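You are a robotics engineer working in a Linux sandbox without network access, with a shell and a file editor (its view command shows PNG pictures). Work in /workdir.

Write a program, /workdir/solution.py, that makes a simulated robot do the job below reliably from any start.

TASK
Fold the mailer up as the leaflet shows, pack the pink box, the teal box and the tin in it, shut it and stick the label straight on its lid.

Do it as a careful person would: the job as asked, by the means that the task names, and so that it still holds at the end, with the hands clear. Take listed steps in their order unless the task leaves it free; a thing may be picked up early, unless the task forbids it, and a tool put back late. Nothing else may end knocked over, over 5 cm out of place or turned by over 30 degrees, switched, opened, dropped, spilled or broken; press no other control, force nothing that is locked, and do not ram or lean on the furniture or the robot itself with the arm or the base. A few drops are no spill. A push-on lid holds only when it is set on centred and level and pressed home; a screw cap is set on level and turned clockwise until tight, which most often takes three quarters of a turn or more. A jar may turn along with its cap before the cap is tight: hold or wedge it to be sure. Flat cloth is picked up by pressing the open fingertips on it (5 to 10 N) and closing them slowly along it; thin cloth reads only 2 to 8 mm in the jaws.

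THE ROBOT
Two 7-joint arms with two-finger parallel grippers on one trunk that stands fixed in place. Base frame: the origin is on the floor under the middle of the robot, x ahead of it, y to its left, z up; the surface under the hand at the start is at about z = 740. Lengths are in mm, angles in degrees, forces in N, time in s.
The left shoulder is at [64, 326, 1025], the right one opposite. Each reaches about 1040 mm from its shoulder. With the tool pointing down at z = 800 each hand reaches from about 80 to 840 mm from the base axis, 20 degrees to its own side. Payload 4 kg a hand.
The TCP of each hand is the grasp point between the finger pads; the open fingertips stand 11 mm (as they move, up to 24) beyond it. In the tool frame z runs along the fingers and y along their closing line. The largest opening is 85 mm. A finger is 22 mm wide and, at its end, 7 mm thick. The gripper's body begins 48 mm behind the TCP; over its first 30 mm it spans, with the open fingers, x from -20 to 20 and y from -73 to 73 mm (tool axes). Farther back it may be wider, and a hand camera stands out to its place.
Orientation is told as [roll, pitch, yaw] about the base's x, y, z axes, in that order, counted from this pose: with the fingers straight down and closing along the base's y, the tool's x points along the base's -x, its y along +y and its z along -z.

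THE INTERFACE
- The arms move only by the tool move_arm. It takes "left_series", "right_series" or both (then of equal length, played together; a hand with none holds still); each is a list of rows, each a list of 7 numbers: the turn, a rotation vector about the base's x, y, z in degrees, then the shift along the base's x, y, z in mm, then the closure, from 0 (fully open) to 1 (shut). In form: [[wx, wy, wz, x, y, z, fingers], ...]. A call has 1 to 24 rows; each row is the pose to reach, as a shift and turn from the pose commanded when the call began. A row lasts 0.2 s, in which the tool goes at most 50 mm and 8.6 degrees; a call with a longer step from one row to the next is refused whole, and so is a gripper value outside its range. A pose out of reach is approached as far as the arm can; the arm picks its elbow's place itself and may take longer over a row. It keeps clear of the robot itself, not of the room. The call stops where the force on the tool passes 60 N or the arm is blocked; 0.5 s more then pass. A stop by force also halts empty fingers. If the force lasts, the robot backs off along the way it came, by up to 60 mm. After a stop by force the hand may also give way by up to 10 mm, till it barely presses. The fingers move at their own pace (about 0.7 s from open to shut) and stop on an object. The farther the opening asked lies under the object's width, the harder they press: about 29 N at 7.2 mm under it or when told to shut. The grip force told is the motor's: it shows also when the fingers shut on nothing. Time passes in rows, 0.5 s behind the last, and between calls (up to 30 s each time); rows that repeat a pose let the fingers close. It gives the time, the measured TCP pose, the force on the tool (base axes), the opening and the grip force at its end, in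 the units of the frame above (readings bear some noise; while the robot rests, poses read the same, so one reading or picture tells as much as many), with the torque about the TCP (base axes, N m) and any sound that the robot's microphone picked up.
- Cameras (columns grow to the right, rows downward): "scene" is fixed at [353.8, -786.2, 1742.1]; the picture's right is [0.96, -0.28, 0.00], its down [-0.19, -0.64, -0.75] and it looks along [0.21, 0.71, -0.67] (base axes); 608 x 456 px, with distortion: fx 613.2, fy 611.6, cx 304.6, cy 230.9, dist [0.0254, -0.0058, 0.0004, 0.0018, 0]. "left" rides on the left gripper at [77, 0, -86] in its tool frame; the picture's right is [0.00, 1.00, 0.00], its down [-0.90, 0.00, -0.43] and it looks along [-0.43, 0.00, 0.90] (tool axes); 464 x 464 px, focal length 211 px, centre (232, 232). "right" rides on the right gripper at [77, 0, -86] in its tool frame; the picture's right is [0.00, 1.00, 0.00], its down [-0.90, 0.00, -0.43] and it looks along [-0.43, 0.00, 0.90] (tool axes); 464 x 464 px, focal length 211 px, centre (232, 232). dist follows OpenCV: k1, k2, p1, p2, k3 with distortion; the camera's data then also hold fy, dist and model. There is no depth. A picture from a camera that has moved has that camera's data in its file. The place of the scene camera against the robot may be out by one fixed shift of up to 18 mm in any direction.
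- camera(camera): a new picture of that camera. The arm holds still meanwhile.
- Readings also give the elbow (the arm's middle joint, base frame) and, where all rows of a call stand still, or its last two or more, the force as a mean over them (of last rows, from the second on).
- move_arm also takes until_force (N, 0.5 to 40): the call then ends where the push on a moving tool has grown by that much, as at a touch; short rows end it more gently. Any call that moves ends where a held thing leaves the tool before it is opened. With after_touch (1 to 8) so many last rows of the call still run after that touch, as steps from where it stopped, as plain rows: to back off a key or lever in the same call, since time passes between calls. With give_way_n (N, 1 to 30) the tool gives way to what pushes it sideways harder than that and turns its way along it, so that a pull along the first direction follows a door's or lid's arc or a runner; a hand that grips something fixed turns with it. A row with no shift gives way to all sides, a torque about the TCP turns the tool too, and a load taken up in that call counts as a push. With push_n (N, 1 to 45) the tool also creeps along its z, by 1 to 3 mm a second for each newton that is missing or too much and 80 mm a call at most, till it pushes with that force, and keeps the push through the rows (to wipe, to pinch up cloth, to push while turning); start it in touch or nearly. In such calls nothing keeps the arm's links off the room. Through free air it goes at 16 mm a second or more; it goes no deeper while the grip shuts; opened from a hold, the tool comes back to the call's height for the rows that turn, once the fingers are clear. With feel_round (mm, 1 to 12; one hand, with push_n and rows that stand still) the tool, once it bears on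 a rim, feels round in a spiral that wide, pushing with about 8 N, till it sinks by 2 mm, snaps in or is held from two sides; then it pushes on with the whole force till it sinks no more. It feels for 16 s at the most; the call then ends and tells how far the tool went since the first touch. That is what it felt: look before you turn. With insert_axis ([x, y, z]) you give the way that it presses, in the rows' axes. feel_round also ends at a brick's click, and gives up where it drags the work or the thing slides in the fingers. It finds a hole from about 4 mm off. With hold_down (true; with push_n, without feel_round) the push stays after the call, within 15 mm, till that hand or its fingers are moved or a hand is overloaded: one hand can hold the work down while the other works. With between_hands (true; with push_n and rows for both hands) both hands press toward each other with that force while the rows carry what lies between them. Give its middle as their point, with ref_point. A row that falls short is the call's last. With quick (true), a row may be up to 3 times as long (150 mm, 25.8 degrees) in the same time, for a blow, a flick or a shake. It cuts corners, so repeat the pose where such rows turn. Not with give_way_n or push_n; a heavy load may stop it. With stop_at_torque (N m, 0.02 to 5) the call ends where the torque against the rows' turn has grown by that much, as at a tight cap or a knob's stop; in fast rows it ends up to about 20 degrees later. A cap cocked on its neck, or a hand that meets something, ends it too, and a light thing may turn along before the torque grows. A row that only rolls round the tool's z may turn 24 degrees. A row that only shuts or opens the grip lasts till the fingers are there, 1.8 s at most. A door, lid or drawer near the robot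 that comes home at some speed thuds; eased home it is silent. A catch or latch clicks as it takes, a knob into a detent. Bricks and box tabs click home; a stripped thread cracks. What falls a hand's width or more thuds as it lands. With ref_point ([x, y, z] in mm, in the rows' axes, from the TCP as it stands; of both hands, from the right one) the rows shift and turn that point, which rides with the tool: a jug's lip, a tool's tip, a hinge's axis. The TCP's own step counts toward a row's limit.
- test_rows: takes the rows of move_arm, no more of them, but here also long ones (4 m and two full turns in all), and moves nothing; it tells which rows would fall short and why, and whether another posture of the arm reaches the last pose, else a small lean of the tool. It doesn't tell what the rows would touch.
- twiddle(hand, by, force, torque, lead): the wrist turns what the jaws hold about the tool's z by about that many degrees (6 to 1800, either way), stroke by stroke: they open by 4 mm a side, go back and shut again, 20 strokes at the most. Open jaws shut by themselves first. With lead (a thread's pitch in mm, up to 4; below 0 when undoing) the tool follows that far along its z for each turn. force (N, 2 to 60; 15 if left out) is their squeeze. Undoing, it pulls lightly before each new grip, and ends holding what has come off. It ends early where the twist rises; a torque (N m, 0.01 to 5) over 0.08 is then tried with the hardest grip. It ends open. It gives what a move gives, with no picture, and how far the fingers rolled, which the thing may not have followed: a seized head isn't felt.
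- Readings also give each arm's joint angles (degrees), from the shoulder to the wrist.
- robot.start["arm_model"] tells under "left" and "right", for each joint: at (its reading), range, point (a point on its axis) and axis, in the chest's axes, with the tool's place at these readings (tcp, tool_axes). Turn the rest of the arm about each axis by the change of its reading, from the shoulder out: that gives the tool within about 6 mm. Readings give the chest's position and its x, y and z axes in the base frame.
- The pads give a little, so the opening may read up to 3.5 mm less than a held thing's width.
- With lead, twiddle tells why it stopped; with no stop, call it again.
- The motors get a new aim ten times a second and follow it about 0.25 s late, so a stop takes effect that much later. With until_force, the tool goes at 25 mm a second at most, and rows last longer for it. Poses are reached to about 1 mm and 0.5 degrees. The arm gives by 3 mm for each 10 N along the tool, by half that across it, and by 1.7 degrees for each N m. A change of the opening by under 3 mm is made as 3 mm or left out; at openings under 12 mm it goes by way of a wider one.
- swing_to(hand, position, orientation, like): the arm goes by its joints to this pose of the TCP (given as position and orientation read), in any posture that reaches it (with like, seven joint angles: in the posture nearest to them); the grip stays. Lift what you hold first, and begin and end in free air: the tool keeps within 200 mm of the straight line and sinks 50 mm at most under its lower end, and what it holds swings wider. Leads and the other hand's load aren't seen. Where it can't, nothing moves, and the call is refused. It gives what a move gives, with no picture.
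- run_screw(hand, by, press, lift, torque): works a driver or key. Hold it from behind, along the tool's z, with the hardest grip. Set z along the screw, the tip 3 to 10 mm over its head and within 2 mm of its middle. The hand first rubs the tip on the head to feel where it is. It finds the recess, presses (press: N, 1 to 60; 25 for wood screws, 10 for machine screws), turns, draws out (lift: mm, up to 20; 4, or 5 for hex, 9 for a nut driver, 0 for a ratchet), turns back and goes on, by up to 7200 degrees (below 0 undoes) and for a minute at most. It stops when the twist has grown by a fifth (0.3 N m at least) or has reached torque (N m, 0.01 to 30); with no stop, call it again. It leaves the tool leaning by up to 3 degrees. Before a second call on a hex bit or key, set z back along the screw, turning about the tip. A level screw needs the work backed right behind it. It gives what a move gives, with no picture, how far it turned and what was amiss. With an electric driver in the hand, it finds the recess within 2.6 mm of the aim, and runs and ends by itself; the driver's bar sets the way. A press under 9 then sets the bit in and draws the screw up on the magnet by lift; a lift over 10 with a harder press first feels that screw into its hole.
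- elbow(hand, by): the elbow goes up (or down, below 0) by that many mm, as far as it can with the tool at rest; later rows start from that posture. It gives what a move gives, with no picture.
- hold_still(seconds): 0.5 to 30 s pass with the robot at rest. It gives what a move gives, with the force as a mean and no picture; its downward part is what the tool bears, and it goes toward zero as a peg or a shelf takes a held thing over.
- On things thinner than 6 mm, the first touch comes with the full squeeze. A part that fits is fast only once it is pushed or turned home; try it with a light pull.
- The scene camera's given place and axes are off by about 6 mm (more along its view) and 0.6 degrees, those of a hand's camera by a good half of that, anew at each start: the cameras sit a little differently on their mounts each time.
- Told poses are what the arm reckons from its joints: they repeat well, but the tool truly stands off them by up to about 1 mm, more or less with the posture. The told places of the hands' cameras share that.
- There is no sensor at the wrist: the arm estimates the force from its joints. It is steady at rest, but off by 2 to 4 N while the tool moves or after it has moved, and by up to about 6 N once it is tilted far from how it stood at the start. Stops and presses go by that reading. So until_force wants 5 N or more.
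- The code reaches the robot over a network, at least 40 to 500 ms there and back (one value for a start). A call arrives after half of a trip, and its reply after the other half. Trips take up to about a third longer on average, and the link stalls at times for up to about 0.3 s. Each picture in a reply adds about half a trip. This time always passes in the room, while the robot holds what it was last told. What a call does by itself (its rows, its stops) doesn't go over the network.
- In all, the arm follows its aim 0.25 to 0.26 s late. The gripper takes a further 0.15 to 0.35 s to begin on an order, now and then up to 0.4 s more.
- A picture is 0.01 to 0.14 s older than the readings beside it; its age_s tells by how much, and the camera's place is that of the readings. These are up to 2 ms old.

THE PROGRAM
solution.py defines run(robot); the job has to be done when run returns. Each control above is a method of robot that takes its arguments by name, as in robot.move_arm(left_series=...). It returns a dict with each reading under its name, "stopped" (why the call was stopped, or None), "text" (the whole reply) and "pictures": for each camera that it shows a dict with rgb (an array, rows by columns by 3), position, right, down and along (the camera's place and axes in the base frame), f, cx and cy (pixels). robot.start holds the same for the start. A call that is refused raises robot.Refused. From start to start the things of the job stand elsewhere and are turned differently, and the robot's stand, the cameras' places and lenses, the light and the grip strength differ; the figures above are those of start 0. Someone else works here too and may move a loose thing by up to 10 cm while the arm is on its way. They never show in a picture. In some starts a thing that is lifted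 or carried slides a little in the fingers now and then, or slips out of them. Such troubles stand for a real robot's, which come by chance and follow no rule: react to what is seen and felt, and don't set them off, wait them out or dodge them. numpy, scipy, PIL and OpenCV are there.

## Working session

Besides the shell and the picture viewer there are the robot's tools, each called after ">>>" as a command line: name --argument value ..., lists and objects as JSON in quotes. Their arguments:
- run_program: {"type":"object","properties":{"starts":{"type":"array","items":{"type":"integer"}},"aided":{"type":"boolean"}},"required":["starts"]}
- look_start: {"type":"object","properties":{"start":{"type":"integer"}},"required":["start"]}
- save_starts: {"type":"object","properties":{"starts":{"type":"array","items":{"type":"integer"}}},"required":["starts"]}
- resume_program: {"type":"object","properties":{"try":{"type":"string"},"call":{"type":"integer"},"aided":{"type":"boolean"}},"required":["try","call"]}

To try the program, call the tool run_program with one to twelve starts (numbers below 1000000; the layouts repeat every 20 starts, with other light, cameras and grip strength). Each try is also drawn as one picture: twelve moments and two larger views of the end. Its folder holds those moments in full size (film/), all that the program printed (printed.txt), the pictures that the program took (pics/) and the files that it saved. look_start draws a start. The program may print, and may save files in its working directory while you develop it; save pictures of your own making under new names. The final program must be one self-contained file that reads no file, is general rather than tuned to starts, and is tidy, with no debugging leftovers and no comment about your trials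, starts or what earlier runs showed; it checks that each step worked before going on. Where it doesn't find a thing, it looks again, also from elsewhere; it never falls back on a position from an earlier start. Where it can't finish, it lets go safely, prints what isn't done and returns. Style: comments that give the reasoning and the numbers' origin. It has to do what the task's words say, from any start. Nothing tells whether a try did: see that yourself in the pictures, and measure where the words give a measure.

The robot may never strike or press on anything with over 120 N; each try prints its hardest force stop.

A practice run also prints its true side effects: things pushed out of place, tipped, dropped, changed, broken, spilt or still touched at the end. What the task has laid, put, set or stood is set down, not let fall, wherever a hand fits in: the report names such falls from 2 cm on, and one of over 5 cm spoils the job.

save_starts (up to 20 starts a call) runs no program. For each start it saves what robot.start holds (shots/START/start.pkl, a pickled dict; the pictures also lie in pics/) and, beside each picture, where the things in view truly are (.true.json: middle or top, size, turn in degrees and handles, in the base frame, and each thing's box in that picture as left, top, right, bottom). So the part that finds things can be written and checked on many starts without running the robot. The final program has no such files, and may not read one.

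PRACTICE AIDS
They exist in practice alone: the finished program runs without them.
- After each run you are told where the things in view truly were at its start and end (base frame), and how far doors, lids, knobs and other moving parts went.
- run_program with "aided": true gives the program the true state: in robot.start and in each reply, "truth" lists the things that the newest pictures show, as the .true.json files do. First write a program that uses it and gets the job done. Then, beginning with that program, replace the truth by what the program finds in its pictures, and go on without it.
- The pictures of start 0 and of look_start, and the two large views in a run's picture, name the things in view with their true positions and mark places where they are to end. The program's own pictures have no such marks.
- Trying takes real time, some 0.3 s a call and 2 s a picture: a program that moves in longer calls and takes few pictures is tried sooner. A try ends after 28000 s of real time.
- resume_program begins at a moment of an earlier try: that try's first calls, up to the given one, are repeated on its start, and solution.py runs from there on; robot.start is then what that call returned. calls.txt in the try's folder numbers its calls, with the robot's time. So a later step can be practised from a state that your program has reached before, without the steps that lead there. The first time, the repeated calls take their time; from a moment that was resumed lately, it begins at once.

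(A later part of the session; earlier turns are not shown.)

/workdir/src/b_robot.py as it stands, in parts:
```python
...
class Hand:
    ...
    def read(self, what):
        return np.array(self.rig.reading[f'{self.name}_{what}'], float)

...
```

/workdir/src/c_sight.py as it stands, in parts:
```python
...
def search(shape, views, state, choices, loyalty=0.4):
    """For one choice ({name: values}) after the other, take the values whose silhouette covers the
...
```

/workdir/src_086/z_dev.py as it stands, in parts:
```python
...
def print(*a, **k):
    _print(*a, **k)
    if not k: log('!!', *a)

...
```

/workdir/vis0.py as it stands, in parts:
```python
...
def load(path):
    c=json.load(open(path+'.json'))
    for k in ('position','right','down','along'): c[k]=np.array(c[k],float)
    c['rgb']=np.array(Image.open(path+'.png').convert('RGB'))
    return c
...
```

>>> run_program --starts '[210,211,212,213,214,215,216,217,218,219]'

```text
start 210: the program ran to its end; ended at 1017 s after 335 calls; force stops 0; side effects: none; picture: runs/086_start210/film.png
truly, at the start (base frame, mm): mailer middle [628.0, 147.0, 741.0], turned 61.0 degrees; pink box middle [844.0, 204.0, 752.0], turned 7.0 degrees; mailer inside top [624.0, 149.0, 743.0], turned 61.0 degrees; teal box middle [853.0, 294.0, 752.0], turned -22.0 degrees; tin middle [638.0, 408.0, 750.0], turned 116.0 degrees; label middle [744.0, -327.0, 816.0], turned -88.0 degrees; mailer right lid wing middle [548.0, 305.0, 741.0], turned to 0.0 degrees (shut 90.0, open 0.0); mailer left inner wall middle [543.0, -4.0, 741.0], turned to 0.0 degrees (shut 90.0, open 0.0); mailer left wall top middle [557.0, 19.0, 741.0], turned to 0.0 degrees (shut 90.0, open 0.0); mailer tuck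 flap middle [440.0, 252.0, 741.0], turned to -0.0 degrees (shut 90.0, open 0.0); mailer right back ear middle [619.0, 279.0, 741.0], turned to 0.0 degrees (shut 90.0, open 0.0); mailer lid middle [500.0, 218.0, 741.0], turned to -0.0 degrees (shut 90.0, open 0.0); mailer left outer wall middle [570.0, 44.0, 741.0], turned to -0.0 degrees (shut 90.0, open 0.0); mailer left front ear middle [637.0, 14.0, 741.0], turned to -0.0 degrees (shut 90.0, open 0.0); mailer left back ear middle [510.0, 85.0, 741.0], turned to 0.0 degrees (shut 90.0, open 0.0); mailer back wall middle [563.0, 183.0, 741.0], turned to -0.0 degrees (shut 90.0, open 0.0)
truly, at the end (base frame, mm): mailer middle [578.0, 37.0, 741.0], turned -87.0 degrees; mailer inside top [582.0, 37.0, 743.0], turned -87.0 degrees; label middle [581.0, 17.0, 790.0], turned -86.0 degrees; mailer left wall top middle [573.0, 127.0, 791.0], turned to 90.5 degrees (shut 90.0, open 0.0); mailer left outer wall middle [573.0, 131.0, 766.0], turned to 89.4 degrees (shut 90.0, open 0.0); mailer left inner wall middle [573.0, 123.0, 767.0], turned to 88.6 degrees (shut 90.0, open 0.0); clear hood middle [633.0, 585.0, 768.0], turned -90.0 degrees; mailer right wall top middle [583.0, -53.0, 790.0], turned to 93.8 degrees (shut 90.0, open 0.0); label feeder middle [797.0, -325.0, 777.0], turned -88.0 degrees; mailer lid middle [579.0, 37.0, 788.0], turned to 91.5 degrees (shut 90.0, open 0.0); mailer right outer wall middle [584.0, -56.0, 766.0], turned to 89.4 degrees (shut 90.0, open 0.0); mailer right inner wall middle [583.0, -49.0, 766.0], turned to 85.3 degrees (shut 90.0, open 0.0); mailer front wall middle [529.0, 34.0, 766.0], turned to 89.3 degrees (shut 90.0, open 0.0); mailer tuck flap middle [532.0, 34.0, 765.0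], turned to 88.0 degrees (shut 90.0, open 0.0)
truly, parts that move: mailer right lid wing turns from 90 (shut) to 0 (open) degrees: 0 at the start, -0.3 to 172 on the way, 97.6 at the end; mailer left inner wall turns from 90 (shut) to 0 (open) degrees: 0 at the start, 0 to 109 on the way, 88.6 at the end; mailer left wall top turns from 90 (shut) to 0 (open) degrees: 0 at the start, -0.7 to 98.1 on the way, 90.5 at the end; mailer tuck flap turns from 90 (shut) to 0 (open) degrees: -0 at the start, -0 to 118.4 on the way, 88 at the end; mailer right back ear turns from 90 (shut) to 0 (open) degrees: 0 at the start, -77.2 to 145.3 on the way, 89.4 at the end; mailer lid turns from 90 (shut) to 0 (open) degrees: -0 at the start, -0.8 to 91.5 on the way, 91.5 at the end; mailer left outer wall turns from 90 (shut) to 0 (open) degrees: -0 at the start, -0.2 to 90.5 on the way, 89.4 at the end; mailer left front ear turns from 90 (shut) to 0 (open) degrees: -0 at the start, -75.5 to 148.2 on the way, 89.4 at the end
The mailer is folded, packed, shut and labelled.

start 211: the program ran to its end; ended at 943 s after 338 calls; force stops 0; side effects: none; picture: runs/086_start211/film.png
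truly, at the start (base frame, mm): mailer middle [609.0, 4.0, 741.0], turned 141.0 degrees; pink box middle [760.0, 379.0, 752.0], turned -128.0 degrees; mailer inside top [607.0, 1.0, 743.0], turned 141.0 degrees; teal box middle [728.0, 300.0, 752.0], turned -11.0 degrees; tin middle [627.0, 430.0, 750.0], turned -160.0 degrees; label middle [641.0, -356.0, 816.0], turned -55.0 degrees; mailer tuck flap middle [473.0, -163.0, 741.0], turned to -0.0 degrees (shut 90.0, open 0.0); mailer right lid wing middle [439.0, -47.0, 741.0], turned to 0.0 degrees (shut 90.0, open 0.0); mailer lid middle [517.0, -110.0, 741.0], turned to -0.0 degrees (shut 90.0, open 0.0); mailer back wall middle [563.0, -54.0, 741.0], turned to -0.0 degrees (shut 90.0, open 0.0); mailer right back ear middle [478.0, 18.0, 741.0], turned to 0.0 degrees (shut 90.0, open 0.0); mailer left lid wing middle [593.0, -173.0, 741.0], turned to 0.0 degrees (shut 90.0, open 0.0); mailer left back ear middle [650.0, -123.0, 741.0], turned to 0.0 degrees (shut 90.0, open 0.0); mailer right outer wall middle [518.0, 78.0, 741.0], turned to -0.0 degrees (shut 90.0, open 0.0); mailer right wall top middle [496.0, 96.0, 741.0], turned to 0.0 degrees (shut 90.0, open 0.0); clear hood middle [533.0, 585.0, 768.0], turned -90.0 degrees
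truly, at the end (base frame, mm): mailer middle [584.0, 46.0, 741.0], turned -84.0 degrees; mailer inside top [588.0, 47.0, 743.0], turned -84.0 degrees; label middle [586.0, 27.0, 790.0], turned -86.0 degrees; label feeder middle [684.0, -326.0, 777.0], turned -55.0 degrees; mailer left wall top middle [576.0, 136.0, 790.0], turned to 93.7 degrees (shut 90.0, open 0.0); clear hood middle [533.0, 585.0, 768.0], turned -90.0 degrees; mailer left outer wall middle [575.0, 139.0, 766.0], turned to 89.4 degrees (shut 90.0, open 0.0); mailer left inner wall middle [576.0, 132.0, 766.0], turned to 85.5 degrees (shut 90.0, open 0.0); rose gold name plate middle [683.0, 512.0, 760.0], turned -90.0 degrees; white gold name plate middle [683.0, 560.0, 760.0], turned -90.0 degrees; slotted strip middle [683.0, 560.0, 747.0], turned -90.0 degrees; mailer lid middle [585.0, 46.0, 788.0], turned to 91.5 degrees (shut 90.0, open 0.0); mailer right wall top middle [593.0, -44.0, 790.0], turned to 90.7 degrees (shut 90.0, open 0.0); mailer front wall middle [535.0, 41.0, 766.0], turned to 89.2 degrees (shut 90.0, open 0.0); mailer tuck flap middle [538.0, 41.0, 765.0], turned to 88.0 degrees (shut 90.0, open 0.0); yellow gold name plate middle [683.0, 608.0, 760.0], turned -90.0 degrees
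truly, parts that move: mailer tuck flap turns from 90 (shut) to 0 (open) degrees: -0 at the start, -0 to 114.7 on the way, 88 at the end; mailer right lid wing turns from 90 (shut) to 0 (open) degrees: 0 at the start, 0 to 172 on the way, 97 at the end; mailer lid turns from 90 (shut) to 0 (open) degrees: -0 at the start, -1.1 to 91.5 on the way, 91.5 at the end; mailer back wall turns from 90 (shut) to 0 (open) degrees: -0 at the start, -0 to 162 on the way, 91.3 at the end; mailer right back ear turns from 90 (shut) to 0 (open) degrees: 0 at the start, -76.8 to 146.7 on the way, 89.4 at the end; mailer left lid wing turns from 90 (shut) to 0 (open) degrees: 0 at the start, -0.6 to 172 on the way, 96.5 at the end; mailer left back ear turns from 90 (shut) to 0 (open) degrees: 0 at the start, -76.8 to 146.5 on the way, 89.4 at the end; mailer right outer wall turns from 90 (shut) to 0 (open) degrees: -0 at the start, -0 to 90.5 on the way, 89.4 at the end
The mailer is folded, packed, shut and labelled.

start 212: the program ran to its end; ended at 914 s after 336 calls; force stops 0; side effects: none; picture: runs/086_start212/film.png
truly, at the start (base frame, mm): mailer middle [585.0, 36.0, 741.0], turned -120.0 degrees; pink box middle [586.0, 280.0, 752.0], turned 144.0 degrees; mailer inside top [588.0, 34.0, 743.0], turned -120.0 degrees; teal box middle [764.0, 126.0, 752.0], turned -19.0 degrees; tin middle [584.0, 374.0, 750.0], turned -92.0 degrees; label middle [476.0, -314.0, 816.0], turned -121.0 degrees; mailer right wall top middle [511.0, -90.0, 741.0], turned to 0.0 degrees (shut 90.0, open 0.0); mailer right inner wall middle [497.0, -113.0, 741.0], turned to 0.0 degrees (shut 90.0, open 0.0); mailer right outer wall middle [525.0, -66.0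, 741.0], turned to -0.0 degrees (shut 90.0, open 0.0); mailer right back ear middle [591.0, -97.0, 741.0], turned to 0.0 degrees (shut 90.0, open 0.0); mailer right front ear middle [466.0, -23.0, 741.0], turned to -0.0 degrees (shut 90.0, open 0.0); mailer right lid wing middle [661.0, -124.0, 741.0], turned to 0.0 degrees (shut 90.0, open 0.0); mailer back wall middle [649.0, -2.0, 741.0], turned to -0.0 degrees (shut 90.0, open 0.0); mailer left front ear middle [578.0, 168.0, 741.0], turned to -0.0 degrees (shut 90.0, open 0.0); mailer front wall middle [521.0, 73.0, 741.0], turned to 0.0 degrees (shut 90.0, open 0.0); label feeder middle [521.0, -341.0, 777.0], turned -121.0 degrees
truly, at the end (base frame, mm): mailer middle [580.0, 55.0, 741.0], turned -88.0 degrees; mailer inside top [584.0, 55.0, 743.0], turned -88.0 degrees; label middle [583.0, 36.0, 790.0], turned -87.0 degrees; label feeder middle [521.0, -341.0, 777.0], turned -121.0 degrees; mailer left wall top middle [576.0, 145.0, 791.0], turned to 86.6 degrees (shut 90.0, open 0.0); clear hood middle [533.0, 585.0, 768.0], turned -90.0 degrees; mailer left outer wall middle [576.0, 149.0, 766.0], turned to 89.4 degrees (shut 90.0, open 0.0); mailer left inner wall middle [576.0, 142.0, 767.0], turned to 92.5 degrees (shut 90.0, open 0.0); rose gold name plate middle [683.0, 512.0, 760.0], turned -90.0 degrees; white gold name plate middle [683.0, 560.0, 760.0], turned -90.0 degrees; mailer lid middle [580.0, 55.0, 788.0], turned to 91.5 degrees (shut 90.0, open 0.0); slotted strip middle [683.0, 560.0, 747.0], turned -90.0 degrees; mailer front wall middle [530.0, 53.0, 766.0], turned to 89.3 degrees (shut 90.0, open 0.0); mailer tuck flap middle [533.0, 53.0, 765.0], turned to 88.0 degrees (shut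 90.0, open 0.0); mailer right wall top middle [583.0, -35.0, 790.0], turned to 91.2 degrees (shut 90.0, open 0.0); yellow gold name plate middle [683.0, 608.0, 760.0], turned -90.0 degrees
truly, parts that move: mailer right wall top turns from 90 (shut) to 0 (open) degrees: 0 at the start, 0 to 98.4 on the way, 91.2 at the end; mailer right inner wall turns from 90 (shut) to 0 (open) degrees: 0 at the start, 0 to 109 on the way, 88 at the end; mailer right outer wall turns from 90 (shut) to 0 (open) degrees: -0 at the start, -0 to 90.5 on the way, 89.4 at the end; mailer right back ear turns from 90 (shut) to 0 (open) degrees: 0 at the start, -77 to 147.6 on the way, 90 at the end; mailer right front ear turns from 90 (shut) to 0 (open) degrees: -0 at the start, -74.9 to 152.6 on the way, 89.4 at the end; mailer right lid wing turns from 90 (shut) to 0 (open) degrees: 0 at the start, 0 to 172 on the way, 97.6 at the end; mailer back wall turns from 90 (shut) to 0 (open) degrees: -0 at the start, -0 to 162.1 on the way, 91.3 at the end; mailer left front ear turns from 90 (shut) to 0 (open) degrees: -0 at the start, -75 to 145.6 on the way, 89.4 at the end
The mailer is folded, packed, shut and labelled.

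start 213: the program ran to its end; ended at 914 s after 334 calls; force stops 0; side effects: none; picture: runs/086_start213/film.png
truly, at the start (base frame, mm): mailer middle [636.0, -76.0, 741.0], turned -111.0 degrees; pink box middle [657.0, 170.0, 752.0], turned -7.0 degrees; mailer inside top [640.0, -78.0, 743.0], turned -111.0 degrees; teal box middle [722.0, 283.0, 752.0], turned -92.0 degrees; tin middle [548.0, 275.0, 750.0], turned 72.0 degrees; label middle [580.0, -386.0, 816.0], turned -95.0 degrees; mailer left front ear middle [608.0, 53.0, 741.0], turned to -0.0 degrees (shut 90.0, open 0.0); mailer right front ear middle [529.0, -154.0, 741.0], turned to -0.0 degrees (shut 90.0, open 0.0); mailer left inner wall middle [698.0, 85.0, 741.0], turned to 0.0 degrees (shut 90.0, open 0.0); mailer left wall top middle [688.0, 60.0, 741.0], turned to 0.0 degrees (shut 90.0, open 0.0); mailer front wall middle [567.0, -50.0, 741.0], turned to 0.0 degrees (shut 90.0, open 0.0); mailer right wall top middle [584.0, -213.0, 741.0], turned to 0.0 degrees (shut 90.0, open 0.0); mailer right outer wall middle [594.0, -187.0, 741.0], turned to -0.0 degrees (shut 90.0, open 0.0); mailer right inner wall middle [575.0, -238.0, 741.0], turned to 0.0 degrees (shut 90.0, open 0.0); mailer left outer wall middle [678.0, 34.0, 741.0], turned to -0.0 degrees (shut 90.0, open 0.0); clear hood middle [583.0, 535.0, 768.0], turned -90.0 degrees
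truly, at the end (base frame, mm): mailer middle [582.0, 32.0, 741.0], turned -87.0 degrees; mailer inside top [586.0, 33.0, 743.0], turned -87.0 degrees; label middle [585.0, 14.0, 790.0], turned -87.0 degrees; label feeder middle [633.0, -391.0, 777.0], turned -95.0 degrees; clear hood middle [583.0, 535.0, 768.0], turned -90.0 degrees; mailer left wall top middle [577.0, 123.0, 790.0], turned to 91.1 degrees (shut 90.0, open 0.0); mailer left outer wall middle [577.0, 126.0, 766.0], turned to 89.4 degrees (shut 90.0, open 0.0); mailer left inner wall middle [577.0, 119.0, 767.0], turned to 88.0 degrees (shut 90.0, open 0.0); mailer right wall top middle [587.0, -58.0, 790.0], turned to 93.9 degrees (shut 90.0, open 0.0); mailer right outer wall middle [587.0, -61.0, 766.0], turned to 89.4 degrees (shut 90.0, open 0.0); mailer right inner wall middle [587.0, -54.0, 766.0], turned to 85.3 degrees (shut 90.0, open 0.0); mailer lid middle [582.0, 32.0, 788.0], turned to 91.5 degrees (shut 90.0, open 0.0); mailer right lid wing middle [587.0, -47.0, 771.0], turned to 97.6 degrees (shut 90.0, open 0.0); mailer front wall middle [532.0, 30.0, 766.0], turned to 89.2 degrees (shut 90.0, open 0.0); mailer tuck flap middle [535.0, 30.0, 765.0], turned to 88.0 degrees (shut 90.0, open 0.0)
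truly, parts that move: mailer left front ear turns from 90 (shut) to 0 (open) degrees: -0 at the start, -73.8 to 146.7 on the way, 89.4 at the end; mailer right front ear turns from 90 (shut) to 0 (open) degrees: -0 at the start, -73.6 to 150.5 on the way, 89.4 at the end; mailer left inner wall turns from 90 (shut) to 0 (open) degrees: 0 at the start, 0 to 109.3 on the way, 88 at the end; mailer left wall top turns from 90 (shut) to 0 (open) degrees: 0 at the start, -0.6 to 98 on the way, 91.1 at the end; mailer front wall turns from 90 (shut) to 0 (open) degrees: 0 at the start, -0.2 to 159.2 on the way, 89.2 at the end; mailer right wall top turns from 90 (shut) to 0 (open) degrees: 0 at the start, 0 to 98.4 on the way, 93.9 at the end; mailer right outer wall turns from 90 (shut) to 0 (open) degrees: -0 at the start, -0 to 90.5 on the way, 89.4 at the end; mailer right inner wall turns from 90 (shut) to 0 (open) degrees: 0 at the start, 0 to 109.3 on the way, 85.3 at the end
The mailer is folded, packed, shut and labelled.

start 214: the program ran to its end; ended at 942 s after 358 calls; force stops 1, the hardest at 60 N; side effects: none; picture: runs/086_start214/film.png
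truly, at the start (base frame, mm): mailer middle [584.0, -49.0, 741.0], turned -100.0 degrees; pink box middle [716.0, 134.0, 752.0], turned -50.0 degrees; mailer inside top [588.0, -50.0, 743.0], turned -100.0 degrees; teal box middle [654.0, 346.0, 752.0], turned 8.0 degrees; tin middle [869.0, 175.0, 750.0], turned 27.0 degrees; label middle [603.0, -409.0, 816.0], turned -75.0 degrees; mailer right inner wall middle [553.0, -219.0, 741.0], turned to 0.0 degrees (shut 90.0, open 0.0); mailer right wall top middle [558.0, -193.0, 741.0], turned to 0.0 degrees (shut 90.0, open 0.0); mailer right front ear middle [492.0, -146.0, 741.0], turned to -0.0 degrees (shut 90.0, open 0.0); mailer right outer wall middle [563.0, -165.0, 741.0], turned to -0.0 degrees (shut 90.0, open 0.0); mailer left front ear middle [532.0, 73.0, 741.0], turned to -0.0 degrees (shut 90.0, open 0.0); mailer left inner wall middle [614.0, 121.0, 741.0], turned to 0.0 degrees (shut 90.0, open 0.0); mailer left wall top middle [610.0, 94.0, 741.0], turned to 0.0 degrees (shut 90.0, open 0.0); mailer right back ear middle [635.0, -172.0, 741.0], turned to 0.0 degrees (shut 90.0, open 0.0); mailer left outer wall middle [605.0, 67.0, 741.0], turned to -0.0 degrees (shut 90.0, open 0.0); label feeder middle [654.0, -395.0, 777.0], turned -75.0 degrees
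truly, at the end (base frame, mm): mailer middle [576.0, 19.0, 741.0], turned -89.0 degrees; mailer inside top [580.0, 19.0, 743.0], turned -89.0 degrees; label middle [579.0, -1.0, 790.0], turned -89.0 degrees; label feeder middle [654.0, -395.0, 777.0], turned -75.0 degrees; clear hood middle [633.0, 535.0, 768.0], turned -90.0 degrees; mailer left wall top middle [574.0, 109.0, 790.0], turned to 92.6 degrees (shut 90.0, open 0.0); mailer left outer wall middle [574.0, 112.0, 766.0], turned to 89.4 degrees (shut 90.0, open 0.0); mailer left inner wall middle [575.0, 105.0, 766.0], turned to 86.6 degrees (shut 90.0, open 0.0); mailer right wall top middle [578.0, -72.0, 790.0], turned to 90.8 degrees (shut 90.0, open 0.0); mailer right outer wall middle [579.0, -75.0, 766.0], turned to 89.4 degrees (shut 90.0, open 0.0); mailer right inner wall middle [578.0, -68.0, 767.0], turned to 88.4 degrees (shut 90.0, open 0.0); mailer right lid wing middle [579.0, -61.0, 771.0], turned to 97.5 degrees (shut 90.0, open 0.0); rose gold name plate middle [783.0, 462.0, 760.0], turned -90.0 degrees; mailer lid middle [577.0, 19.0, 788.0], turned to 91.5 degrees (shut 90.0, open 0.0); mailer front wall middle [527.0, 17.0, 766.0], turned to 89.2 degrees (shut 90.0, open 0.0); mailer tuck flap middle [530.0, 17.0, 765.0], turned to 88.0 degrees (shut 90.0, open 0.0)
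truly, parts that move: mailer right inner wall turns from 90 (shut) to 0 (open) degrees: 0 at the start, 0 to 109.1 on the way, 88.4 at the end; mailer right wall top turns from 90 (shut) to 0 (open) degrees: 0 at the start, 0 to 98.4 on the way, 90.8 at the end; mailer right front ear turns from 90 (shut) to 0 (open) degrees: -0 at the start, -75.6 to 148.2 on the way, 89.4 at the end; mailer right outer wall turns from 90 (shut) to 0 (open) degrees: -0 at the start, -0 to 90.5 on the way, 89.4 at the end; mailer left front ear turns from 90 (shut) to 0 (open) degrees: -0 at the start, -75.7 to 150.5 on the way, 89.4 at the end; mailer left inner wall turns from 90 (shut) to 0 (open) degrees: 0 at the start, 0 to 108.8 on the way, 86.6 at the end; mailer left wall top turns from 90 (shut) to 0 (open) degrees: 0 at the start, -0.6 to 96.6 on the way, 92.6 at the end; mailer right back ear turns from 90 (shut) to 0 (open) degrees: 0 at the start, -76.7 to 144.9 on the way, 89.4 at the end
While trying to move the pink box aside: the left hand missed the pink box (its jaws read 0.0 mm)
While trying to crease the front wall: stopped in row 19 (left hand): the force on the tool passed its limit at 60 N (the readings are from after the stop); the commanded pose is now the measured one
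The mailer is folded, packed, shut and labelled.

start 215: the program ran to its end; ended at 883 s after 334 calls; force stops 0; side effects: none; picture: runs/086_start215/film.png
truly, at the start (base frame, mm): mailer middle [579.0, -150.0, 741.0], turned -108.0 degrees; pink box middle [760.0, 70.0, 752.0], turned -58.0 degrees; mailer inside top [583.0, -152.0, 743.0], turned -108.0 degrees; teal box middle [834.0, 167.0, 752.0], turned 173.0 degrees; tin middle [669.0, 129.0, 750.0], turned 115.0 degrees; label middle [773.0, -397.0, 816.0], turned -120.0 degrees; mailer right front ear middle [475.0, -233.0, 741.0], turned to -0.0 degrees (shut 90.0, open 0.0); mailer right outer wall middle [542.0, -262.0, 741.0], turned to -0.0 degrees (shut 90.0, open 0.0); mailer right wall top middle [533.0, -289.0, 741.0], turned to 0.0 degrees (shut 90.0, open 0.0); mailer front wall middle [509.0, -127.0, 741.0], turned to 0.0 degrees (shut 90.0, open 0.0); mailer right inner wall middle [525.0, -315.0, 741.0], turned to 0.0 degrees (shut 90.0, open 0.0); mailer right back ear middle [613.0, -279.0, 741.0], turned to 0.0 degrees (shut 90.0, open 0.0); mailer back wall middle [650.0, -174.0, 741.0], turned to -0.0 degrees (shut 90.0, open 0.0); mailer left front ear middle [545.0, -22.0, 741.0], turned to -0.0 degrees (shut 90.0, open 0.0); mailer right lid wing middle [688.0, -291.0, 741.0], turned to 0.0 degrees (shut 90.0, open 0.0); mailer left outer wall middle [616.0, -38.0, 741.0], turned to -0.0 degrees (shut 90.0, open 0.0)
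truly, at the end (base frame, mm): mailer middle [585.0, 9.0, 741.0], turned -88.0 degrees; mailer inside top [589.0, 10.0, 743.0], turned -88.0 degrees; label middle [586.0, -9.0, 790.0], turned -88.0 degrees; clear hood middle [583.0, 485.0, 768.0], turned -90.0 degrees; mailer left wall top middle [581.0, 100.0, 790.0], turned to 93.6 degrees (shut 90.0, open 0.0); mailer left outer wall middle [581.0, 103.0, 766.0], turned to 89.4 degrees (shut 90.0, open 0.0); mailer right wall top middle [588.0, -81.0, 791.0], turned to 89.9 degrees (shut 90.0, open 0.0); mailer left inner wall middle [582.0, 96.0, 766.0], turned to 85.6 degrees (shut 90.0, open 0.0); mailer right outer wall middle [588.0, -84.0, 766.0], turned to 89.4 degrees (shut 90.0, open 0.0); slotted strip middle [733.0, 460.0, 747.0], turned -90.0 degrees; mailer right inner wall middle [588.0, -77.0, 767.0], turned to 89.2 degrees (shut 90.0, open 0.0); label feeder middle [818.0, -424.0, 777.0], turned -120.0 degrees; mailer lid middle [585.0, 10.0, 788.0], turned to 91.5 degrees (shut 90.0, open 0.0)
truly, parts that move: mailer right front ear turns from 90 (shut) to 0 (open) degrees: -0 at the start, -76.7 to 151.1 on the way, 89.4 at the end; mailer right outer wall turns from 90 (shut) to 0 (open) degrees: -0 at the start, -0 to 90.5 on the way, 89.4 at the end; mailer right wall top turns from 90 (shut) to 0 (open) degrees: 0 at the start, 0 to 98.4 on the way, 89.9 at the end; mailer front wall turns from 90 (shut) to 0 (open) degrees: 0 at the start, -0.1 to 160.2 on the way, 89.3 at the end; mailer right inner wall turns from 90 (shut) to 0 (open) degrees: 0 at the start, 0 to 108.8 on the way, 89.2 at the end; mailer right back ear turns from 90 (shut) to 0 (open) degrees: 0 at the start, -76.1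 to 145 on the way, 89.4 at the end; mailer back wall turns from 90 (shut) to 0 (open) degrees: -0 at the start, -0 to 161.8 on the way, 91.3 at the end; mailer left front ear turns from 90 (shut) to 0 (open) degrees: -0 at the start, -76.9 to 144.9 on the way, 89.4 at the end
The mailer is folded, packed, shut and labelled.

start 216: the program ran to its end; ended at 929 s after 346 calls; force stops 0; side effects: none; picture: runs/086_start216/film.png
truly, at the start (base frame, mm): mailer middle [603.0, -157.0, 741.0], turned -113.0 degrees; pink box middle [615.0, 128.0, 752.0], turned 86.0 degrees; mailer inside top [607.0, -159.0, 743.0], turned -113.0 degrees; teal box middle [767.0, 229.0, 752.0], turned 98.0 degrees; tin middle [566.0, 347.0, 750.0], turned 155.0 degrees; label middle [709.0, -400.0, 816.0], turned -114.0 degrees; mailer right front ear middle [493.0, -231.0, 741.0], turned to -0.0 degrees (shut 90.0, open 0.0); mailer right wall top middle [546.0, -292.0, 741.0], turned to 0.0 degrees (shut 90.0, open 0.0); mailer right inner wall middle [536.0, -317.0, 741.0], turned to 0.0 degrees (shut 90.0, open 0.0); mailer right outer wall middle [557.0, -266.0, 741.0], turned to -0.0 degrees (shut 90.0, open 0.0); mailer right back ear middle [626.0, -288.0, 741.0], turned to 0.0 degrees (shut 90.0, open 0.0); mailer front wall middle [535.0, -129.0, 741.0], turned to 0.0 degrees (shut 90.0, open 0.0); mailer back wall middle [671.0, -186.0, 741.0], turned to -0.0 degrees (shut 90.0, open 0.0); mailer left front ear middle [579.0, -27.0, 741.0], turned to -0.0 degrees (shut 90.0, open 0.0); mailer right lid wing middle [700.0, -306.0, 741.0], turned to 0.0 degrees (shut 90.0, open 0.0); mailer lid middle [738.0, -214.0, 741.0], turned to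 -0.0 degrees (shut 90.0, open 0.0)
truly, at the end (base frame, mm): mailer middle [586.0, 3.0, 741.0], turned -87.0 degrees; mailer inside top [590.0, 4.0, 743.0], turned -87.0 degrees; label middle [591.0, -15.0, 790.0], turned -86.0 degrees; clear hood middle [583.0, 535.0, 768.0], turned -90.0 degrees; mailer left wall top middle [581.0, 93.0, 790.0], turned to 93.5 degrees (shut 90.0, open 0.0); mailer right wall top middle [591.0, -87.0, 790.0], turned to 91.6 degrees (shut 90.0, open 0.0); label feeder middle [757.0, -422.0, 777.0], turned -114.0 degrees; mailer left outer wall middle [580.0, 97.0, 766.0], turned to 89.4 degrees (shut 90.0, open 0.0); mailer left inner wall middle [581.0, 90.0, 766.0], turned to 85.7 degrees (shut 90.0, open 0.0); mailer right outer wall middle [591.0, -90.0, 766.0], turned to 89.4 degrees (shut 90.0, open 0.0); mailer right inner wall middle [591.0, -83.0, 767.0], turned to 87.5 degrees (shut 90.0, open 0.0)
truly, parts that move: mailer right front ear turns from 90 (shut) to 0 (open) degrees: -0 at the start, -76.4 to 153 on the way, 89.4 at the end; mailer right wall top turns from 90 (shut) to 0 (open) degrees: 0 at the start, 0 to 98.4 on the way, 91.6 at the end; mailer right inner wall turns from 90 (shut) to 0 (open) degrees: 0 at the start, 0 to 108.6 on the way, 87.5 at the end; mailer right outer wall turns from 90 (shut) to 0 (open) degrees: -0 at the start, -0 to 90.5 on the way, 89.4 at the end; mailer right back ear turns from 90 (shut) to 0 (open) degrees: 0 at the start, -76.5 to 142.3 on the way, 89.4 at the end; mailer front wall turns from 90 (shut) to 0 (open) degrees: 0 at the start, 0 to 160.1 on the way, 89.2 at the end; mailer back wall turns from 90 (shut) to 0 (open) degrees: -0 at the start, -0 to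 161.9 on the way, 91.3 at the end; mailer left front ear turns from 90 (shut) to 0 (open) degrees: -0 at the start, -76.6 to 146 on the way, 89.4 at the end
The mailer is folded, packed, shut and labelled.

start 217: the program ran to its end; ended at 1050 s after 378 calls; force stops 2, the hardest at 60 N; side effects: none; picture: runs/086_start217/film.png
truly, at the start (base frame, mm): mailer middle [581.0, -15.0, 741.0], turned -123.0 degrees; pink box middle [765.0, 115.0, 752.0], turned -80.0 degrees; mailer inside top [585.0, -17.0, 743.0], turned -123.0 degrees; teal box middle [520.0, 228.0, 752.0], turned -139.0 degrees; tin middle [724.0, 270.0, 750.0], turned 19.0 degrees; label middle [580.0, -416.0, 816.0], turned -95.0 degrees; mailer left front ear middle [580.0, 118.0, 741.0], turned to -0.0 degrees (shut 90.0, open 0.0); mailer front wall middle [519.0, 25.0, 741.0], turned to 0.0 degrees (shut 90.0, open 0.0); mailer left wall top middle [660.0, 108.0, 741.0], turned to 0.0 degrees (shut 90.0, open 0.0); mailer right inner wall middle [488.0, -160.0, 741.0], turned to 0.0 degrees (shut 90.0, open 0.0); mailer left inner wall middle [674.0, 131.0, 741.0], turned to 0.0 degrees (shut 90.0, open 0.0); mailer left outer wall middle [645.0, 85.0, 741.0], turned to -0.0 degrees (shut 90.0, open 0.0); mailer right wall top middle [503.0, -137.0, 741.0], turned to 0.0 degrees (shut 90.0, open 0.0); mailer right front ear middle [460.0, -69.0, 741.0], turned to -0.0 degrees (shut 90.0, open 0.0); mailer right outer wall middle [518.0, -114.0, 741.0], turned to -0.0 degrees (shut 90.0, open 0.0); mailer right back ear middle [582.0, -147.0, 741.0], turned to 0.0 degrees (shut 90.0, open 0.0)
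truly, at the end (base frame, mm): mailer middle [575.0, 31.0, 741.0], turned -90.0 degrees; mailer inside top [579.0, 31.0, 743.0], turned -90.0 degrees; label middle [577.0, 13.0, 790.0], turned -89.0 degrees; label feeder middle [632.0, -420.0, 777.0], turned -95.0 degrees; clear hood middle [583.0, 535.0, 768.0], turned -90.0 degrees; mailer left wall top middle [574.0, 121.0, 790.0], turned to 93.7 degrees (shut 90.0, open 0.0); mailer left outer wall middle [574.0, 125.0, 766.0], turned to 89.4 degrees (shut 90.0, open 0.0); mailer left inner wall middle [574.0, 118.0, 766.0], turned to 85.5 degrees (shut 90.0, open 0.0); mailer right wall top middle [576.0, -59.0, 790.0], turned to 92.1 degrees (shut 90.0, open 0.0); mailer right outer wall middle [576.0, -62.0, 766.0], turned to 89.4 degrees (shut 90.0, open 0.0); mailer right inner wall middle [575.0, -55.0, 767.0], turned to 87.1 degrees (shut 90.0, open 0.0); mailer right lid wing middle [576.0, -48.0, 771.0], turned to 97.4 degrees (shut 90.0, open 0.0); mailer lid middle [575.0, 31.0, 788.0], turned to 91.5 degrees (shut 90.0, open 0.0); mailer front wall middle [525.0, 31.0, 766.0], turned to 89.3 degrees (shut 90.0, open 0.0); mailer tuck flap middle [528.0, 31.0, 765.0], turned to 88.0 degrees (shut 90.0, open 0.0)
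truly, parts that move: mailer left front ear turns from 90 (shut) to 0 (open) degrees: -0 at the start, -77 to 144.8 on the way, 89.4 at the end; mailer front wall turns from 90 (shut) to 0 (open) degrees: 0 at the start, -0.1 to 160.2 on the way, 89.3 at the end; mailer left wall top turns from 90 (shut) to 0 (open) degrees: 0 at the start, -0.8 to 98.3 on the way, 93.7 at the end; mailer right inner wall turns from 90 (shut) to 0 (open) degrees: 0 at the start, 0 to 109.7 on the way, 87.1 at the end; mailer left inner wall turns from 90 (shut) to 0 (open) degrees: 0 at the start, 0 to 110.5 on the way, 85.5 at the end; mailer left outer wall turns from 90 (shut) to 0 (open) degrees: -0 at the start, -0.1 to 90.5 on the way, 89.4 at the end; mailer right wall top turns from 90 (shut) to 0 (open) degrees: 0 at the start, 0 to 98.4 on the way, 92.1 at the end; mailer right front ear turns from 90 (shut) to 0 (open) degrees: -0 at the start, -76.9 to 149.1 on the way, 89.4 at the end
While trying to crease the front wall: stopped in row 19 (left hand): the force on the tool passed its limit at 60 N (the readings are from after the stop); the commanded pose is now the measured one
While trying to crease the front wall: stopped in row 18 (left hand): the force on the tool passed its limit at 60 N (the readings are from after the stop); the commanded pose is now the measured one
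The mailer is folded, packed, shut and labelled.

start 218: the program ran to its end; ended at 958 s after 322 calls; force stops 0; side effects: none; picture: runs/086_start218/film.png
truly, at the start (base frame, mm): mailer middle [630.0, -2.0, 741.0], turned -86.0 degrees; pink box middle [584.0, 373.0, 752.0], turned -131.0 degrees; mailer inside top [634.0, -2.0, 743.0], turned -86.0 degrees; teal box middle [775.0, 326.0, 752.0], turned -16.0 degrees; tin middle [676.0, 306.0, 750.0], turned -158.0 degrees; label middle [673.0, -331.0, 816.0], turned -74.0 degrees; mailer right front ear middle [565.0, -118.0, 741.0], turned to -0.0 degrees (shut 90.0, open 0.0); mailer right wall top middle [640.0, -148.0, 741.0], turned to 0.0 degrees (shut 90.0, open 0.0); mailer right outer wall middle [638.0, -120.0, 741.0], turned to -0.0 degrees (shut 90.0, open 0.0); mailer right inner wall middle [642.0, -175.0, 741.0], turned to 0.0 degrees (shut 90.0, open 0.0); mailer front wall middle [556.0, -7.0, 741.0], turned to 0.0 degrees (shut 90.0, open 0.0); mailer right back ear middle [710.0, -108.0, 741.0], turned to 0.0 degrees (shut 90.0, open 0.0); mailer left inner wall middle [618.0, 170.0, 741.0], turned to 0.0 degrees (shut 90.0, open 0.0); mailer left front ear middle [550.0, 103.0, 741.0], turned to -0.0 degrees (shut 90.0, open 0.0); label feeder middle [724.0, -316.0, 777.0], turned -74.0 degrees; mailer left wall top middle [620.0, 143.0, 741.0], turned to 0.0 degrees (shut 90.0, open 0.0)
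truly, at the end (base frame, mm): mailer middle [585.0, 41.0, 741.0], turned -85.0 degrees; mailer inside top [589.0, 41.0, 743.0], turned -85.0 degrees; label middle [591.0, 23.0, 790.0], turned -85.0 degrees; mailer left wall top middle [577.0, 131.0, 790.0], turned to 93.5 degrees (shut 90.0, open 0.0); label feeder middle [724.0, -316.0, 777.0], turned -74.0 degrees; mailer left outer wall middle [577.0, 134.0, 766.0], turned to 89.4 degrees (shut 90.0, open 0.0); mailer left inner wall middle [577.0, 127.0, 766.0], turned to 85.7 degrees (shut 90.0, open 0.0); clear hood middle [633.0, 635.0, 768.0], turned -90.0 degrees; mailer right wall top middle [593.0, -49.0, 790.0], turned to 93.9 degrees (shut 90.0, open 0.0); mailer lid middle [586.0, 41.0, 788.0], turned to 91.5 degrees (shut 90.0, open 0.0); mailer right outer wall middle [594.0, -52.0, 766.0], turned to 89.4 degrees (shut 90.0, open 0.0); mailer front wall middle [536.0, 36.0, 766.0], turned to 89.3 degrees (shut 90.0, open 0.0); mailer tuck flap middle [539.0, 36.0, 765.0], turned to 88.0 degrees (shut 90.0, open 0.0); mailer right inner wall middle [593.0, -45.0, 766.0], turned to 85.3 degrees (shut 90.0, open 0.0); mailer right lid wing middle [593.0, -38.0, 771.0], turned to 98.1 degrees (shut 90.0, open 0.0); mailer back wall middle [634.0, 45.0, 766.0], turned to 91.3 degrees (shut 90.0, open 0.0)
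truly, parts that move: mailer right front ear turns from 90 (shut) to 0 (open) degrees: -0 at the start, -76.2 to 148.6 on the way, 89.4 at the end; mailer right wall top turns from 90 (shut) to 0 (open) degrees: 0 at the start, 0 to 98.5 on the way, 93.9 at the end; mailer right outer wall turns from 90 (shut) to 0 (open) degrees: -0 at the start, -0 to 90.5 on the way, 89.4 at the end; mailer right inner wall turns from 90 (shut) to 0 (open) degrees: 0 at the start, 0 to 108.8 on the way, 85.3 at the end; mailer front wall turns from 90 (shut) to 0 (open) degrees: 0 at the start, -1.1 to 160 on the way, 89.3 at the end; mailer right back ear turns from 90 (shut) to 0 (open) degrees: 0 at the start, -74.5 to 144.9 on the way, 89.4 at the end; mailer left inner wall turns from 90 (shut) to 0 (open) degrees: 0 at the start, 0 to 109.2 on the way, 85.7 at the end; mailer left front ear turns from 90 (shut) to 0 (open) degrees: -0 at the start, -76.3 to 147.3 on the way, 89.4 at the end
The mailer is folded, packed, shut and labelled.

start 219: the program ran to its end; ended at 898 s after 343 calls; force stops 0; side effects: none; picture: runs/086_start219/film.png
truly, at the start (base frame, mm): mailer middle [622.0, -50.0, 741.0], turned -116.0 degrees; pink box middle [642.0, 189.0, 752.0], turned -85.0 degrees; mailer inside top [625.0, -52.0, 743.0], turned -116.0 degrees; teal box middle [688.0, 360.0, 752.0], turned -120.0 degrees; tin middle [738.0, 207.0, 750.0], turned 164.0 degrees; label middle [664.0, -349.0, 816.0], turned -69.0 degrees; mailer right wall top middle [557.0, -181.0, 741.0], turned to 0.0 degrees (shut 90.0, open 0.0); mailer right inner wall middle [545.0, -205.0, 741.0], turned to 0.0 degrees (shut 90.0, open 0.0); mailer right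 front ear middle [507.0, -118.0, 741.0], turned to -0.0 degrees (shut 90.0, open 0.0); mailer right outer wall middle [569.0, -156.0, 741.0], turned to -0.0 degrees (shut 90.0, open 0.0); mailer right back ear middle [637.0, -182.0, 741.0], turned to 0.0 degrees (shut 90.0, open 0.0); mailer front wall middle [556.0, -18.0, 741.0], turned to 0.0 degrees (shut 90.0, open 0.0); mailer back wall middle [688.0, -84.0, 741.0], turned to -0.0 degrees (shut 90.0, open 0.0); mailer right lid wing middle [709.0, -205.0, 741.0], turned to 0.0 degrees (shut 90.0, open 0.0); label feeder middle [713.0, -330.0, 777.0], turned -69.0 degrees; clear hood middle [633.0, 585.0, 768.0], turned -90.0 degrees
truly, at the end (base frame, mm): mailer middle [572.0, -1.0, 741.0], turned -87.0 degrees; mailer inside top [576.0, 0.0, 743.0], turned -87.0 degrees; label middle [576.0, -18.0, 790.0], turned -87.0 degrees; label feeder middle [713.0, -330.0, 777.0], turned -69.0 degrees; mailer left wall top middle [567.0, 90.0, 790.0], turned to 94.0 degrees (shut 90.0, open 0.0); mailer right wall top middle [578.0, -91.0, 790.0], turned to 92.5 degrees (shut 90.0, open 0.0); clear hood middle [633.0, 585.0, 768.0], turned -90.0 degrees; mailer left outer wall middle [567.0, 93.0, 766.0], turned to 89.4 degrees (shut 90.0, open 0.0); mailer right outer wall middle [578.0, -94.0, 766.0], turned to 89.4 degrees (shut 90.0, open 0.0); mailer left inner wall middle [567.0, 86.0, 766.0], turned to 85.1 degrees (shut 90.0, open 0.0); mailer right inner wall middle [578.0, -87.0, 766.0], turned to 86.7 degrees (shut 90.0, open 0.0); mailer right lid wing middle [578.0, -80.0, 771.0], turned to 96.8 degrees (shut 90.0, open 0.0); rose gold name plate middle [783.0, 512.0, 760.0], turned -90.0 degrees
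truly, parts that move: mailer right wall top turns from 90 (shut) to 0 (open) degrees: 0 at the start, 0 to 98.4 on the way, 92.5 at the end; mailer right inner wall turns from 90 (shut) to 0 (open) degrees: 0 at the start, 0 to 108.9 on the way, 86.7 at the end; mailer right front ear turns from 90 (shut) to 0 (open) degrees: -0 at the start, -77.3 to 150 on the way, 89.4 at the end; mailer right outer wall turns from 90 (shut) to 0 (open) degrees: -0 at the start, -0 to 90.5 on the way, 89.4 at the end; mailer right back ear turns from 90 (shut) to 0 (open) degrees: 0 at the start, -75.6 to 142.4 on the way, 89.4 at the end; mailer front wall turns from 90 (shut) to 0 (open) degrees: 0 at the start, -1 to 160.4 on the way, 89.3 at the end; mailer back wall turns from 90 (shut) to 0 (open) degrees: -0 at the start, -0 to 161.7 on the way, 91.3 at the end; mailer right lid wing turns from 90 (shut) to 0 (open) degrees: 0 at the start, -0.2 to 172 on the way, 96.8 at the end
The mailer is folded, packed, shut and labelled.
```

```bash
cd /workdir; cat jf.py; python3 jf.py 085_start200 109 118; grep -n "60 N" runs/07[458]*/log.txt | cut -c1-160; ls runs/085_start200 runs/085_start200/pics | head -80
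```

```text
"""jf.py run a b: poses and forces per call"""
import pickle, numpy as np, sys
J=pickle.load(open(f'runs/{sys.argv[1]}/joints.pkl','rb'))
for n,name,tag,j,p,kw in J:
    if int(sys.argv[2])<=n<=int(sys.argv[3]):
        print(n,name[:4],tag[:14],'L',*np.round(p[0][0]).astype(int),np.round(p[0][2]).astype(int),p[0][3],'R',*np.round(p[1][0]).astype(int),np.round(p[1][2]).astype(int),p[1][3],''.join(k[0] for k in kw if 'series' in k), max([len(v) for k,v in kw.items() if 'series' in k] or [0]))
109 move bend the front L 503 233 994 [ 2  0 -2] 60.4 R 504 -28 995 [-2 -2  1] 60.0 lr 10
112 move crease the fro L 560 148 778 [ 0 -1 -1] 0.0 R 504 -28 995 [-2 -2  3] 60.0 l 11
113 move crease the fro L 560 148 766 [-5  4 24] 0.0 R 503 -28 995 [-1 -2  3] 60.0 l 4
114 move crease the fro L 560 148 766 [-5  4 24] 0.0 R 438 52 799 [-3 -1  1] 0.0 r 8
115 move crease the fro L 561 146 768 [ 0 -1  0] 0.0 R 515 54 801 [-4 -2  2] 0.0 r 24
116 move crease the fro L 562 146 768 [ 2 -1  3] 17.2 R 514 55 801 [-2  0  2] 0.0 l 5
117 move crease the fro L 551 164 812 [ 1  0 -2] 16.4 R 515 55 801 [-2  0  1] 0.0 l 3
118 move crease the fro L 551 163 973 [ 0  0 -1] 16.4 R 515 55 801 [-2  0  1] 0.0 l 9
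runs/078_start115/log.txt:50:   stop #123 stopped in row 19 (left hand): the force on the tool passed its limit at 60 N (the readings are from after the stop); 
runs/078_start115/log.txt:51:!! While trying to crease the front wall: stopped in row 19 (left hand): the force on the tool passed its limit at 60 N (the readin
runs/085_start200:
at.pkl
calls.txt
film
film.png
joints.pkl
log.txt
pics
printed.txt
shots.pkl
solution.py

runs/085_start200/pics:
000_left.json
000_left.png
000_right.json
000_right.png
000_scene.json
000_scene.png
007_left.json
007_left.png
008_right.json
008_right.png
010_left.json
010_left.png
011_right.json
011_right.png
014_left.json
014_left.png
015_right.json
015_right.png
024_left.json
024_left.png
025_right.json
025_right.png
032_left.json
032_left.png
042_left.json
042_left.png
045_left.json
045_left.png
054_left.json
054_left.png
076_left.json
076_left.png
077_right.json
077_right.png
090_left.json
090_left.png
091_right.json
091_right.png
105_left.json
105_left.png
106_right.json
106_right.png
125_left.json
125_left.png
126_right.json
126_right.png
141_left.json
141_left.png
142_right.json
142_right.png
155_left.json
155_left.png
156_right.json
156_right.png
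168_left.json
168_left.png
169_right.json
169_right.png
175_left.json
175_left.png
176_right.json
176_right.png
192_left.json
192_left.png
200_left.json
200_left.png
213_left.json
```

```bash
cd /workdir; sed -n 110,120p runs/085_start200/calls.txt | cut -c1-250; cat > t27.py <<'E'
import pickle,glob,re,sys,numpy as np
for r in sorted(glob.glob('runs/07[458]*')+glob.glob('runs/085*')):
    J=pickle.load(open(r+'/joints.pkl','rb')); L=open(r+'/log.txt').read()
    m=re.search(r'look #\d+ t=\d+ q=\S+ (\S+) (err \S+)? +(fw=.*)\ncrease the front wall',L)
    c=[x for x in J if x[2]=='crease the front wall' and x[1]=='move_arm']
    k=next(i for i,x in enumerate(c) if len(x[5].get('right_series',[]))==24 and x[4][0][2][2]>-99 and x[4][1][0][2]<830 and x[4][0][0][2]<775 and c[i-1][4][1][0][2]<830)
    print(r[5:8],r[-3:],m[1],m[2] or '',m[3][:34],'|',*[f"L{np.round(x[4][0][2]).astype(int)}R{np.round(x[4][1][2]).astype(int)}".replace('  ',' ') for x in c[k-1:k+2]], 'STOP' if '60 N' in L else '')
E
python3 t27.py
```

```text
110 314.4 s camera
111 314.9 s camera
112 319.8 s move_arm
113 321.1 s move_arm
114 324.1 s move_arm
115 328.4 s move_arm
116 330.4 s move_arm
117 331.7 s move_arm
118 334.9 s move_arm
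119 336.8 s move_arm
120 338.0 s move_arm
074 100 550,99,-87 err -1.3,-0.7,0.7 fw=66(72?) lfe=12(14) | L[-5 4 24]R[-3 -4 -1] L[-3 5 24]R[-9 -7 14] L[-3 4 24]R[-8 -6 18] 
074 101 562,31,-86 err -1.3,0.4,-0.5 fw=65(72?) lfe=11(14) | L[-4 2 22]R[-1 2 -1] L[-1 1 19]R[-7 -1 13] L[-1 1 19]R[-8 -1 19] 
074 102 567,28,-89 err 0.5,1.6,-0.5 fw=65(72?) lfe=10(12) | L[-7 4 22]R[-1 0 0] L[-4 3 20]R[-8 -1 16] L[-5 3 21]R[-8 -2 20] 
074 108 569,34,-87 err 0.2,-0.8,-0.4 fw=66(72?) lfe=13(14) | L[-6 4 22]R[ 1 0 -1] L[-4 3 20]R[-6 -2 12] L[-3 3 20]R[-9 -2 20] 
074 110 574,32,-88 err -1.7,2.0,-0.2 fw=64(72?) lfe=14(13) | L[-8 1 20]R[-1 0 1] L[-4 1 17]R[-5 -2 16] L[-4 1 17]R[-7 -4 21] 
074 119 574,32,-87 err 0.5,3.2,-0.0 fw=64(72?) lfe=9(14) | L[-5 3 21]R[0 1 1] L[-2 2 20]R[-8 -1 16] L[-2 2 20]R[-9 -2 22] 
075 103 573,72,-88 err -0.6,0.6,0.3 fw=64(72?) lfe=15(13) | L[-8 5 27]R[1 0 0] L[-4 3 26]R[-9 -2 17] L[-4 3 26]R[-7 -3 19] 
075 104 558,-9,-87 err -0.1,-0.4,0.6 fw=65(72?) lfe=13(13) | L[-8 3 25]R[-1 -2 1] L[-4 4 22]R[-7 -4 14] L[-4 4 22]R[-9 -4 22] 
075 105 570,22,-88 err -0.9,2.2,0.1 fw=66(72?) lfe=13(13) | L[-7 4 22]R[ 0 1 -3] L[-4 2 20]R[-5 -1 11] L[-4 3 20]R[-9 -3 19] 
075 106 567,-12,-87 err 0.1,-1.4,0.4 fw=66(72?) lfe=10(14) | L[-4 6 21]R[ 0 2 -1] L[-3 5 20]R[-5 -3 18] L[-3 5 20]R[-2 -2 19] 
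075 107 571,19,-87 err -0.7,0.4,-0.1 fw=65(72?) lfe=11(12) | L[-7 4 21]R[-2 -1 3] L[-4 2 19]R[-10 -5 18] L[-3 2 18]R[-10 -4 21] 
075 109 570,31,-87 err -0.2,0.2,-0.4 fw=64(72?) lfe=12(13) | L[-8 2 22]R[-1 1 0] L[-4 0 20]R[-8 -3 16] L[-4 0 20]R[-10 -4 21] 
075 111 569,48,-88 err 0.0,0.6,0.2 fw=65(72?) lfe=10(12) | L[-6 7 24]R[-1 0 2] L[ 0 6 21]R[-8 -1 12] L[ 0 5 21]R[-10 -3 21] 
078 112 569,51,-88 err -0.4,1.7,0.1 fw=65(72?) lfe=11(12) | L[-6 3 24]R[ 2 0 -1] L[-3 2 21]R[-6 -2 15] L[-3 2 21]R[-6 -3 21] 
078 113 568,28,-88 err 0.8,0.0,-0.3 fw=65(72?) lfe=12(12) | L[-8 3 23]R[1 0 0] L[-6 1 20]R[-6 -2 14] L[-5 1 20]R[-7 -2 20] 
078 114 574,34,-87 err -0.9,2.5,-0.1 fw=65(72?) lfe=11(13) | L[-7 1 23]R[ 0 -1 1] L[-2 0 19]R[-4 -2 14] L[-2 0 19]R[-7 -4 23] 
078 115 568,-21,-89 err -0.1,1.2,0.3 fw=66(72?) lfe=11(13) | L[-5 3 22]R[2 1 2] L[ 2 -1 3]R[0 0 1] L[ 1 -1 5]R[1 1 0] STOP
078 116 570,0,-87 err -0.7,0.2,0.0 fw=65(72?) lfe=12(13) | L[-6 5 22]R[ 0 -2 2] L[-3 4 21]R[-6 -4 17] L[-2 4 21]R[-7 -5 22] 
078 117 568,29,-88 err -0.3,0.1,0.6 fw=65(72?) lfe=12(13) rbe=-1(-40) | L[-4 4 23]R[2 1 1] L[-4 3 20]R[-4 -1 17] L[-4 3 20]R[-4 -2 18] 
078 118 573,42,-88 err 0.4,1.3,-0.0 fw=63(72?) lfe=14(12) | L[-6 1 24]R[-1 -1 1] L[-4 2 21]R[-9 -2 14] L[-4 2 22]R[-10 -2 20] 
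085 200 548,103,-88  fw=64 lfe=11 | L[-5 4 24]R[-3 -1 1] L[ 0 -1 0]R[-4 -2 2] L[ 2 -1 3]R[-2 0 2] STOP
085 201 566,49,-89  fw=66 lfe=12 | L[-5 3 23]R[ 0 4 -1] L[-3 3 21]R[-7 0 15] L[-3 3 21]R[-8 0 18] 
085 202 570,34,-87  fw=65 lfe=13 | L[-6 5 24]R[0 0 0] L[-3 3 20]R[-7 -1 14] L[-2 3 20]R[-6 -3 20] 
085 203 575,68,-86  fw=64 lfe=11 | L[-5 4 22]R[0 1 2] L[-2 4 20]R[-6 -1 18] L[-1 4 20]R[-7 -1 23] 
085 204 550,5,-88  fw=66 lfe=11 | L[-8 6 25]R[0 0 0] L[-4 5 22]R[-7 -2 15] L[-4 5 23]R[-10 -2 20] 
085 205 571,29,-88  fw=65 lfe=12 | L[-7 4 24]R[1 0 2] L[-3 4 20]R[-7 -2 17] L[-3 4 20]R[-8 -3 21] 
085 206 570,-9,-87  fw=65 lfe=11 | L[-4 4 20]R[-1 0 5] L[-4 3 21]R[-8 -2 16] L[-4 3 22]R[-7 -2 20] 
085 207 569,20,-87  fw=66 lfe=11 | L[-6 4 20]R[-1 0 1] L[-3 3 18]R[-9 -2 14] L[-3 3 18]R[-10 -2 23] 
085 208 569,34,-87  fw=66 lfe=13 | L[-7 4 24]R[ 3 -1 0] L[-4 4 22]R[-5 -1 15] L[-4 4 22]R[-5 -2 22] 
085 209 568,30,-86  fw=66 lfe=11 | L[-6 2 19]R[-2 0 0] L[-2 0 18]R[-7 -4 16] L[-2 0 18]R[-9 -4 21] 
```

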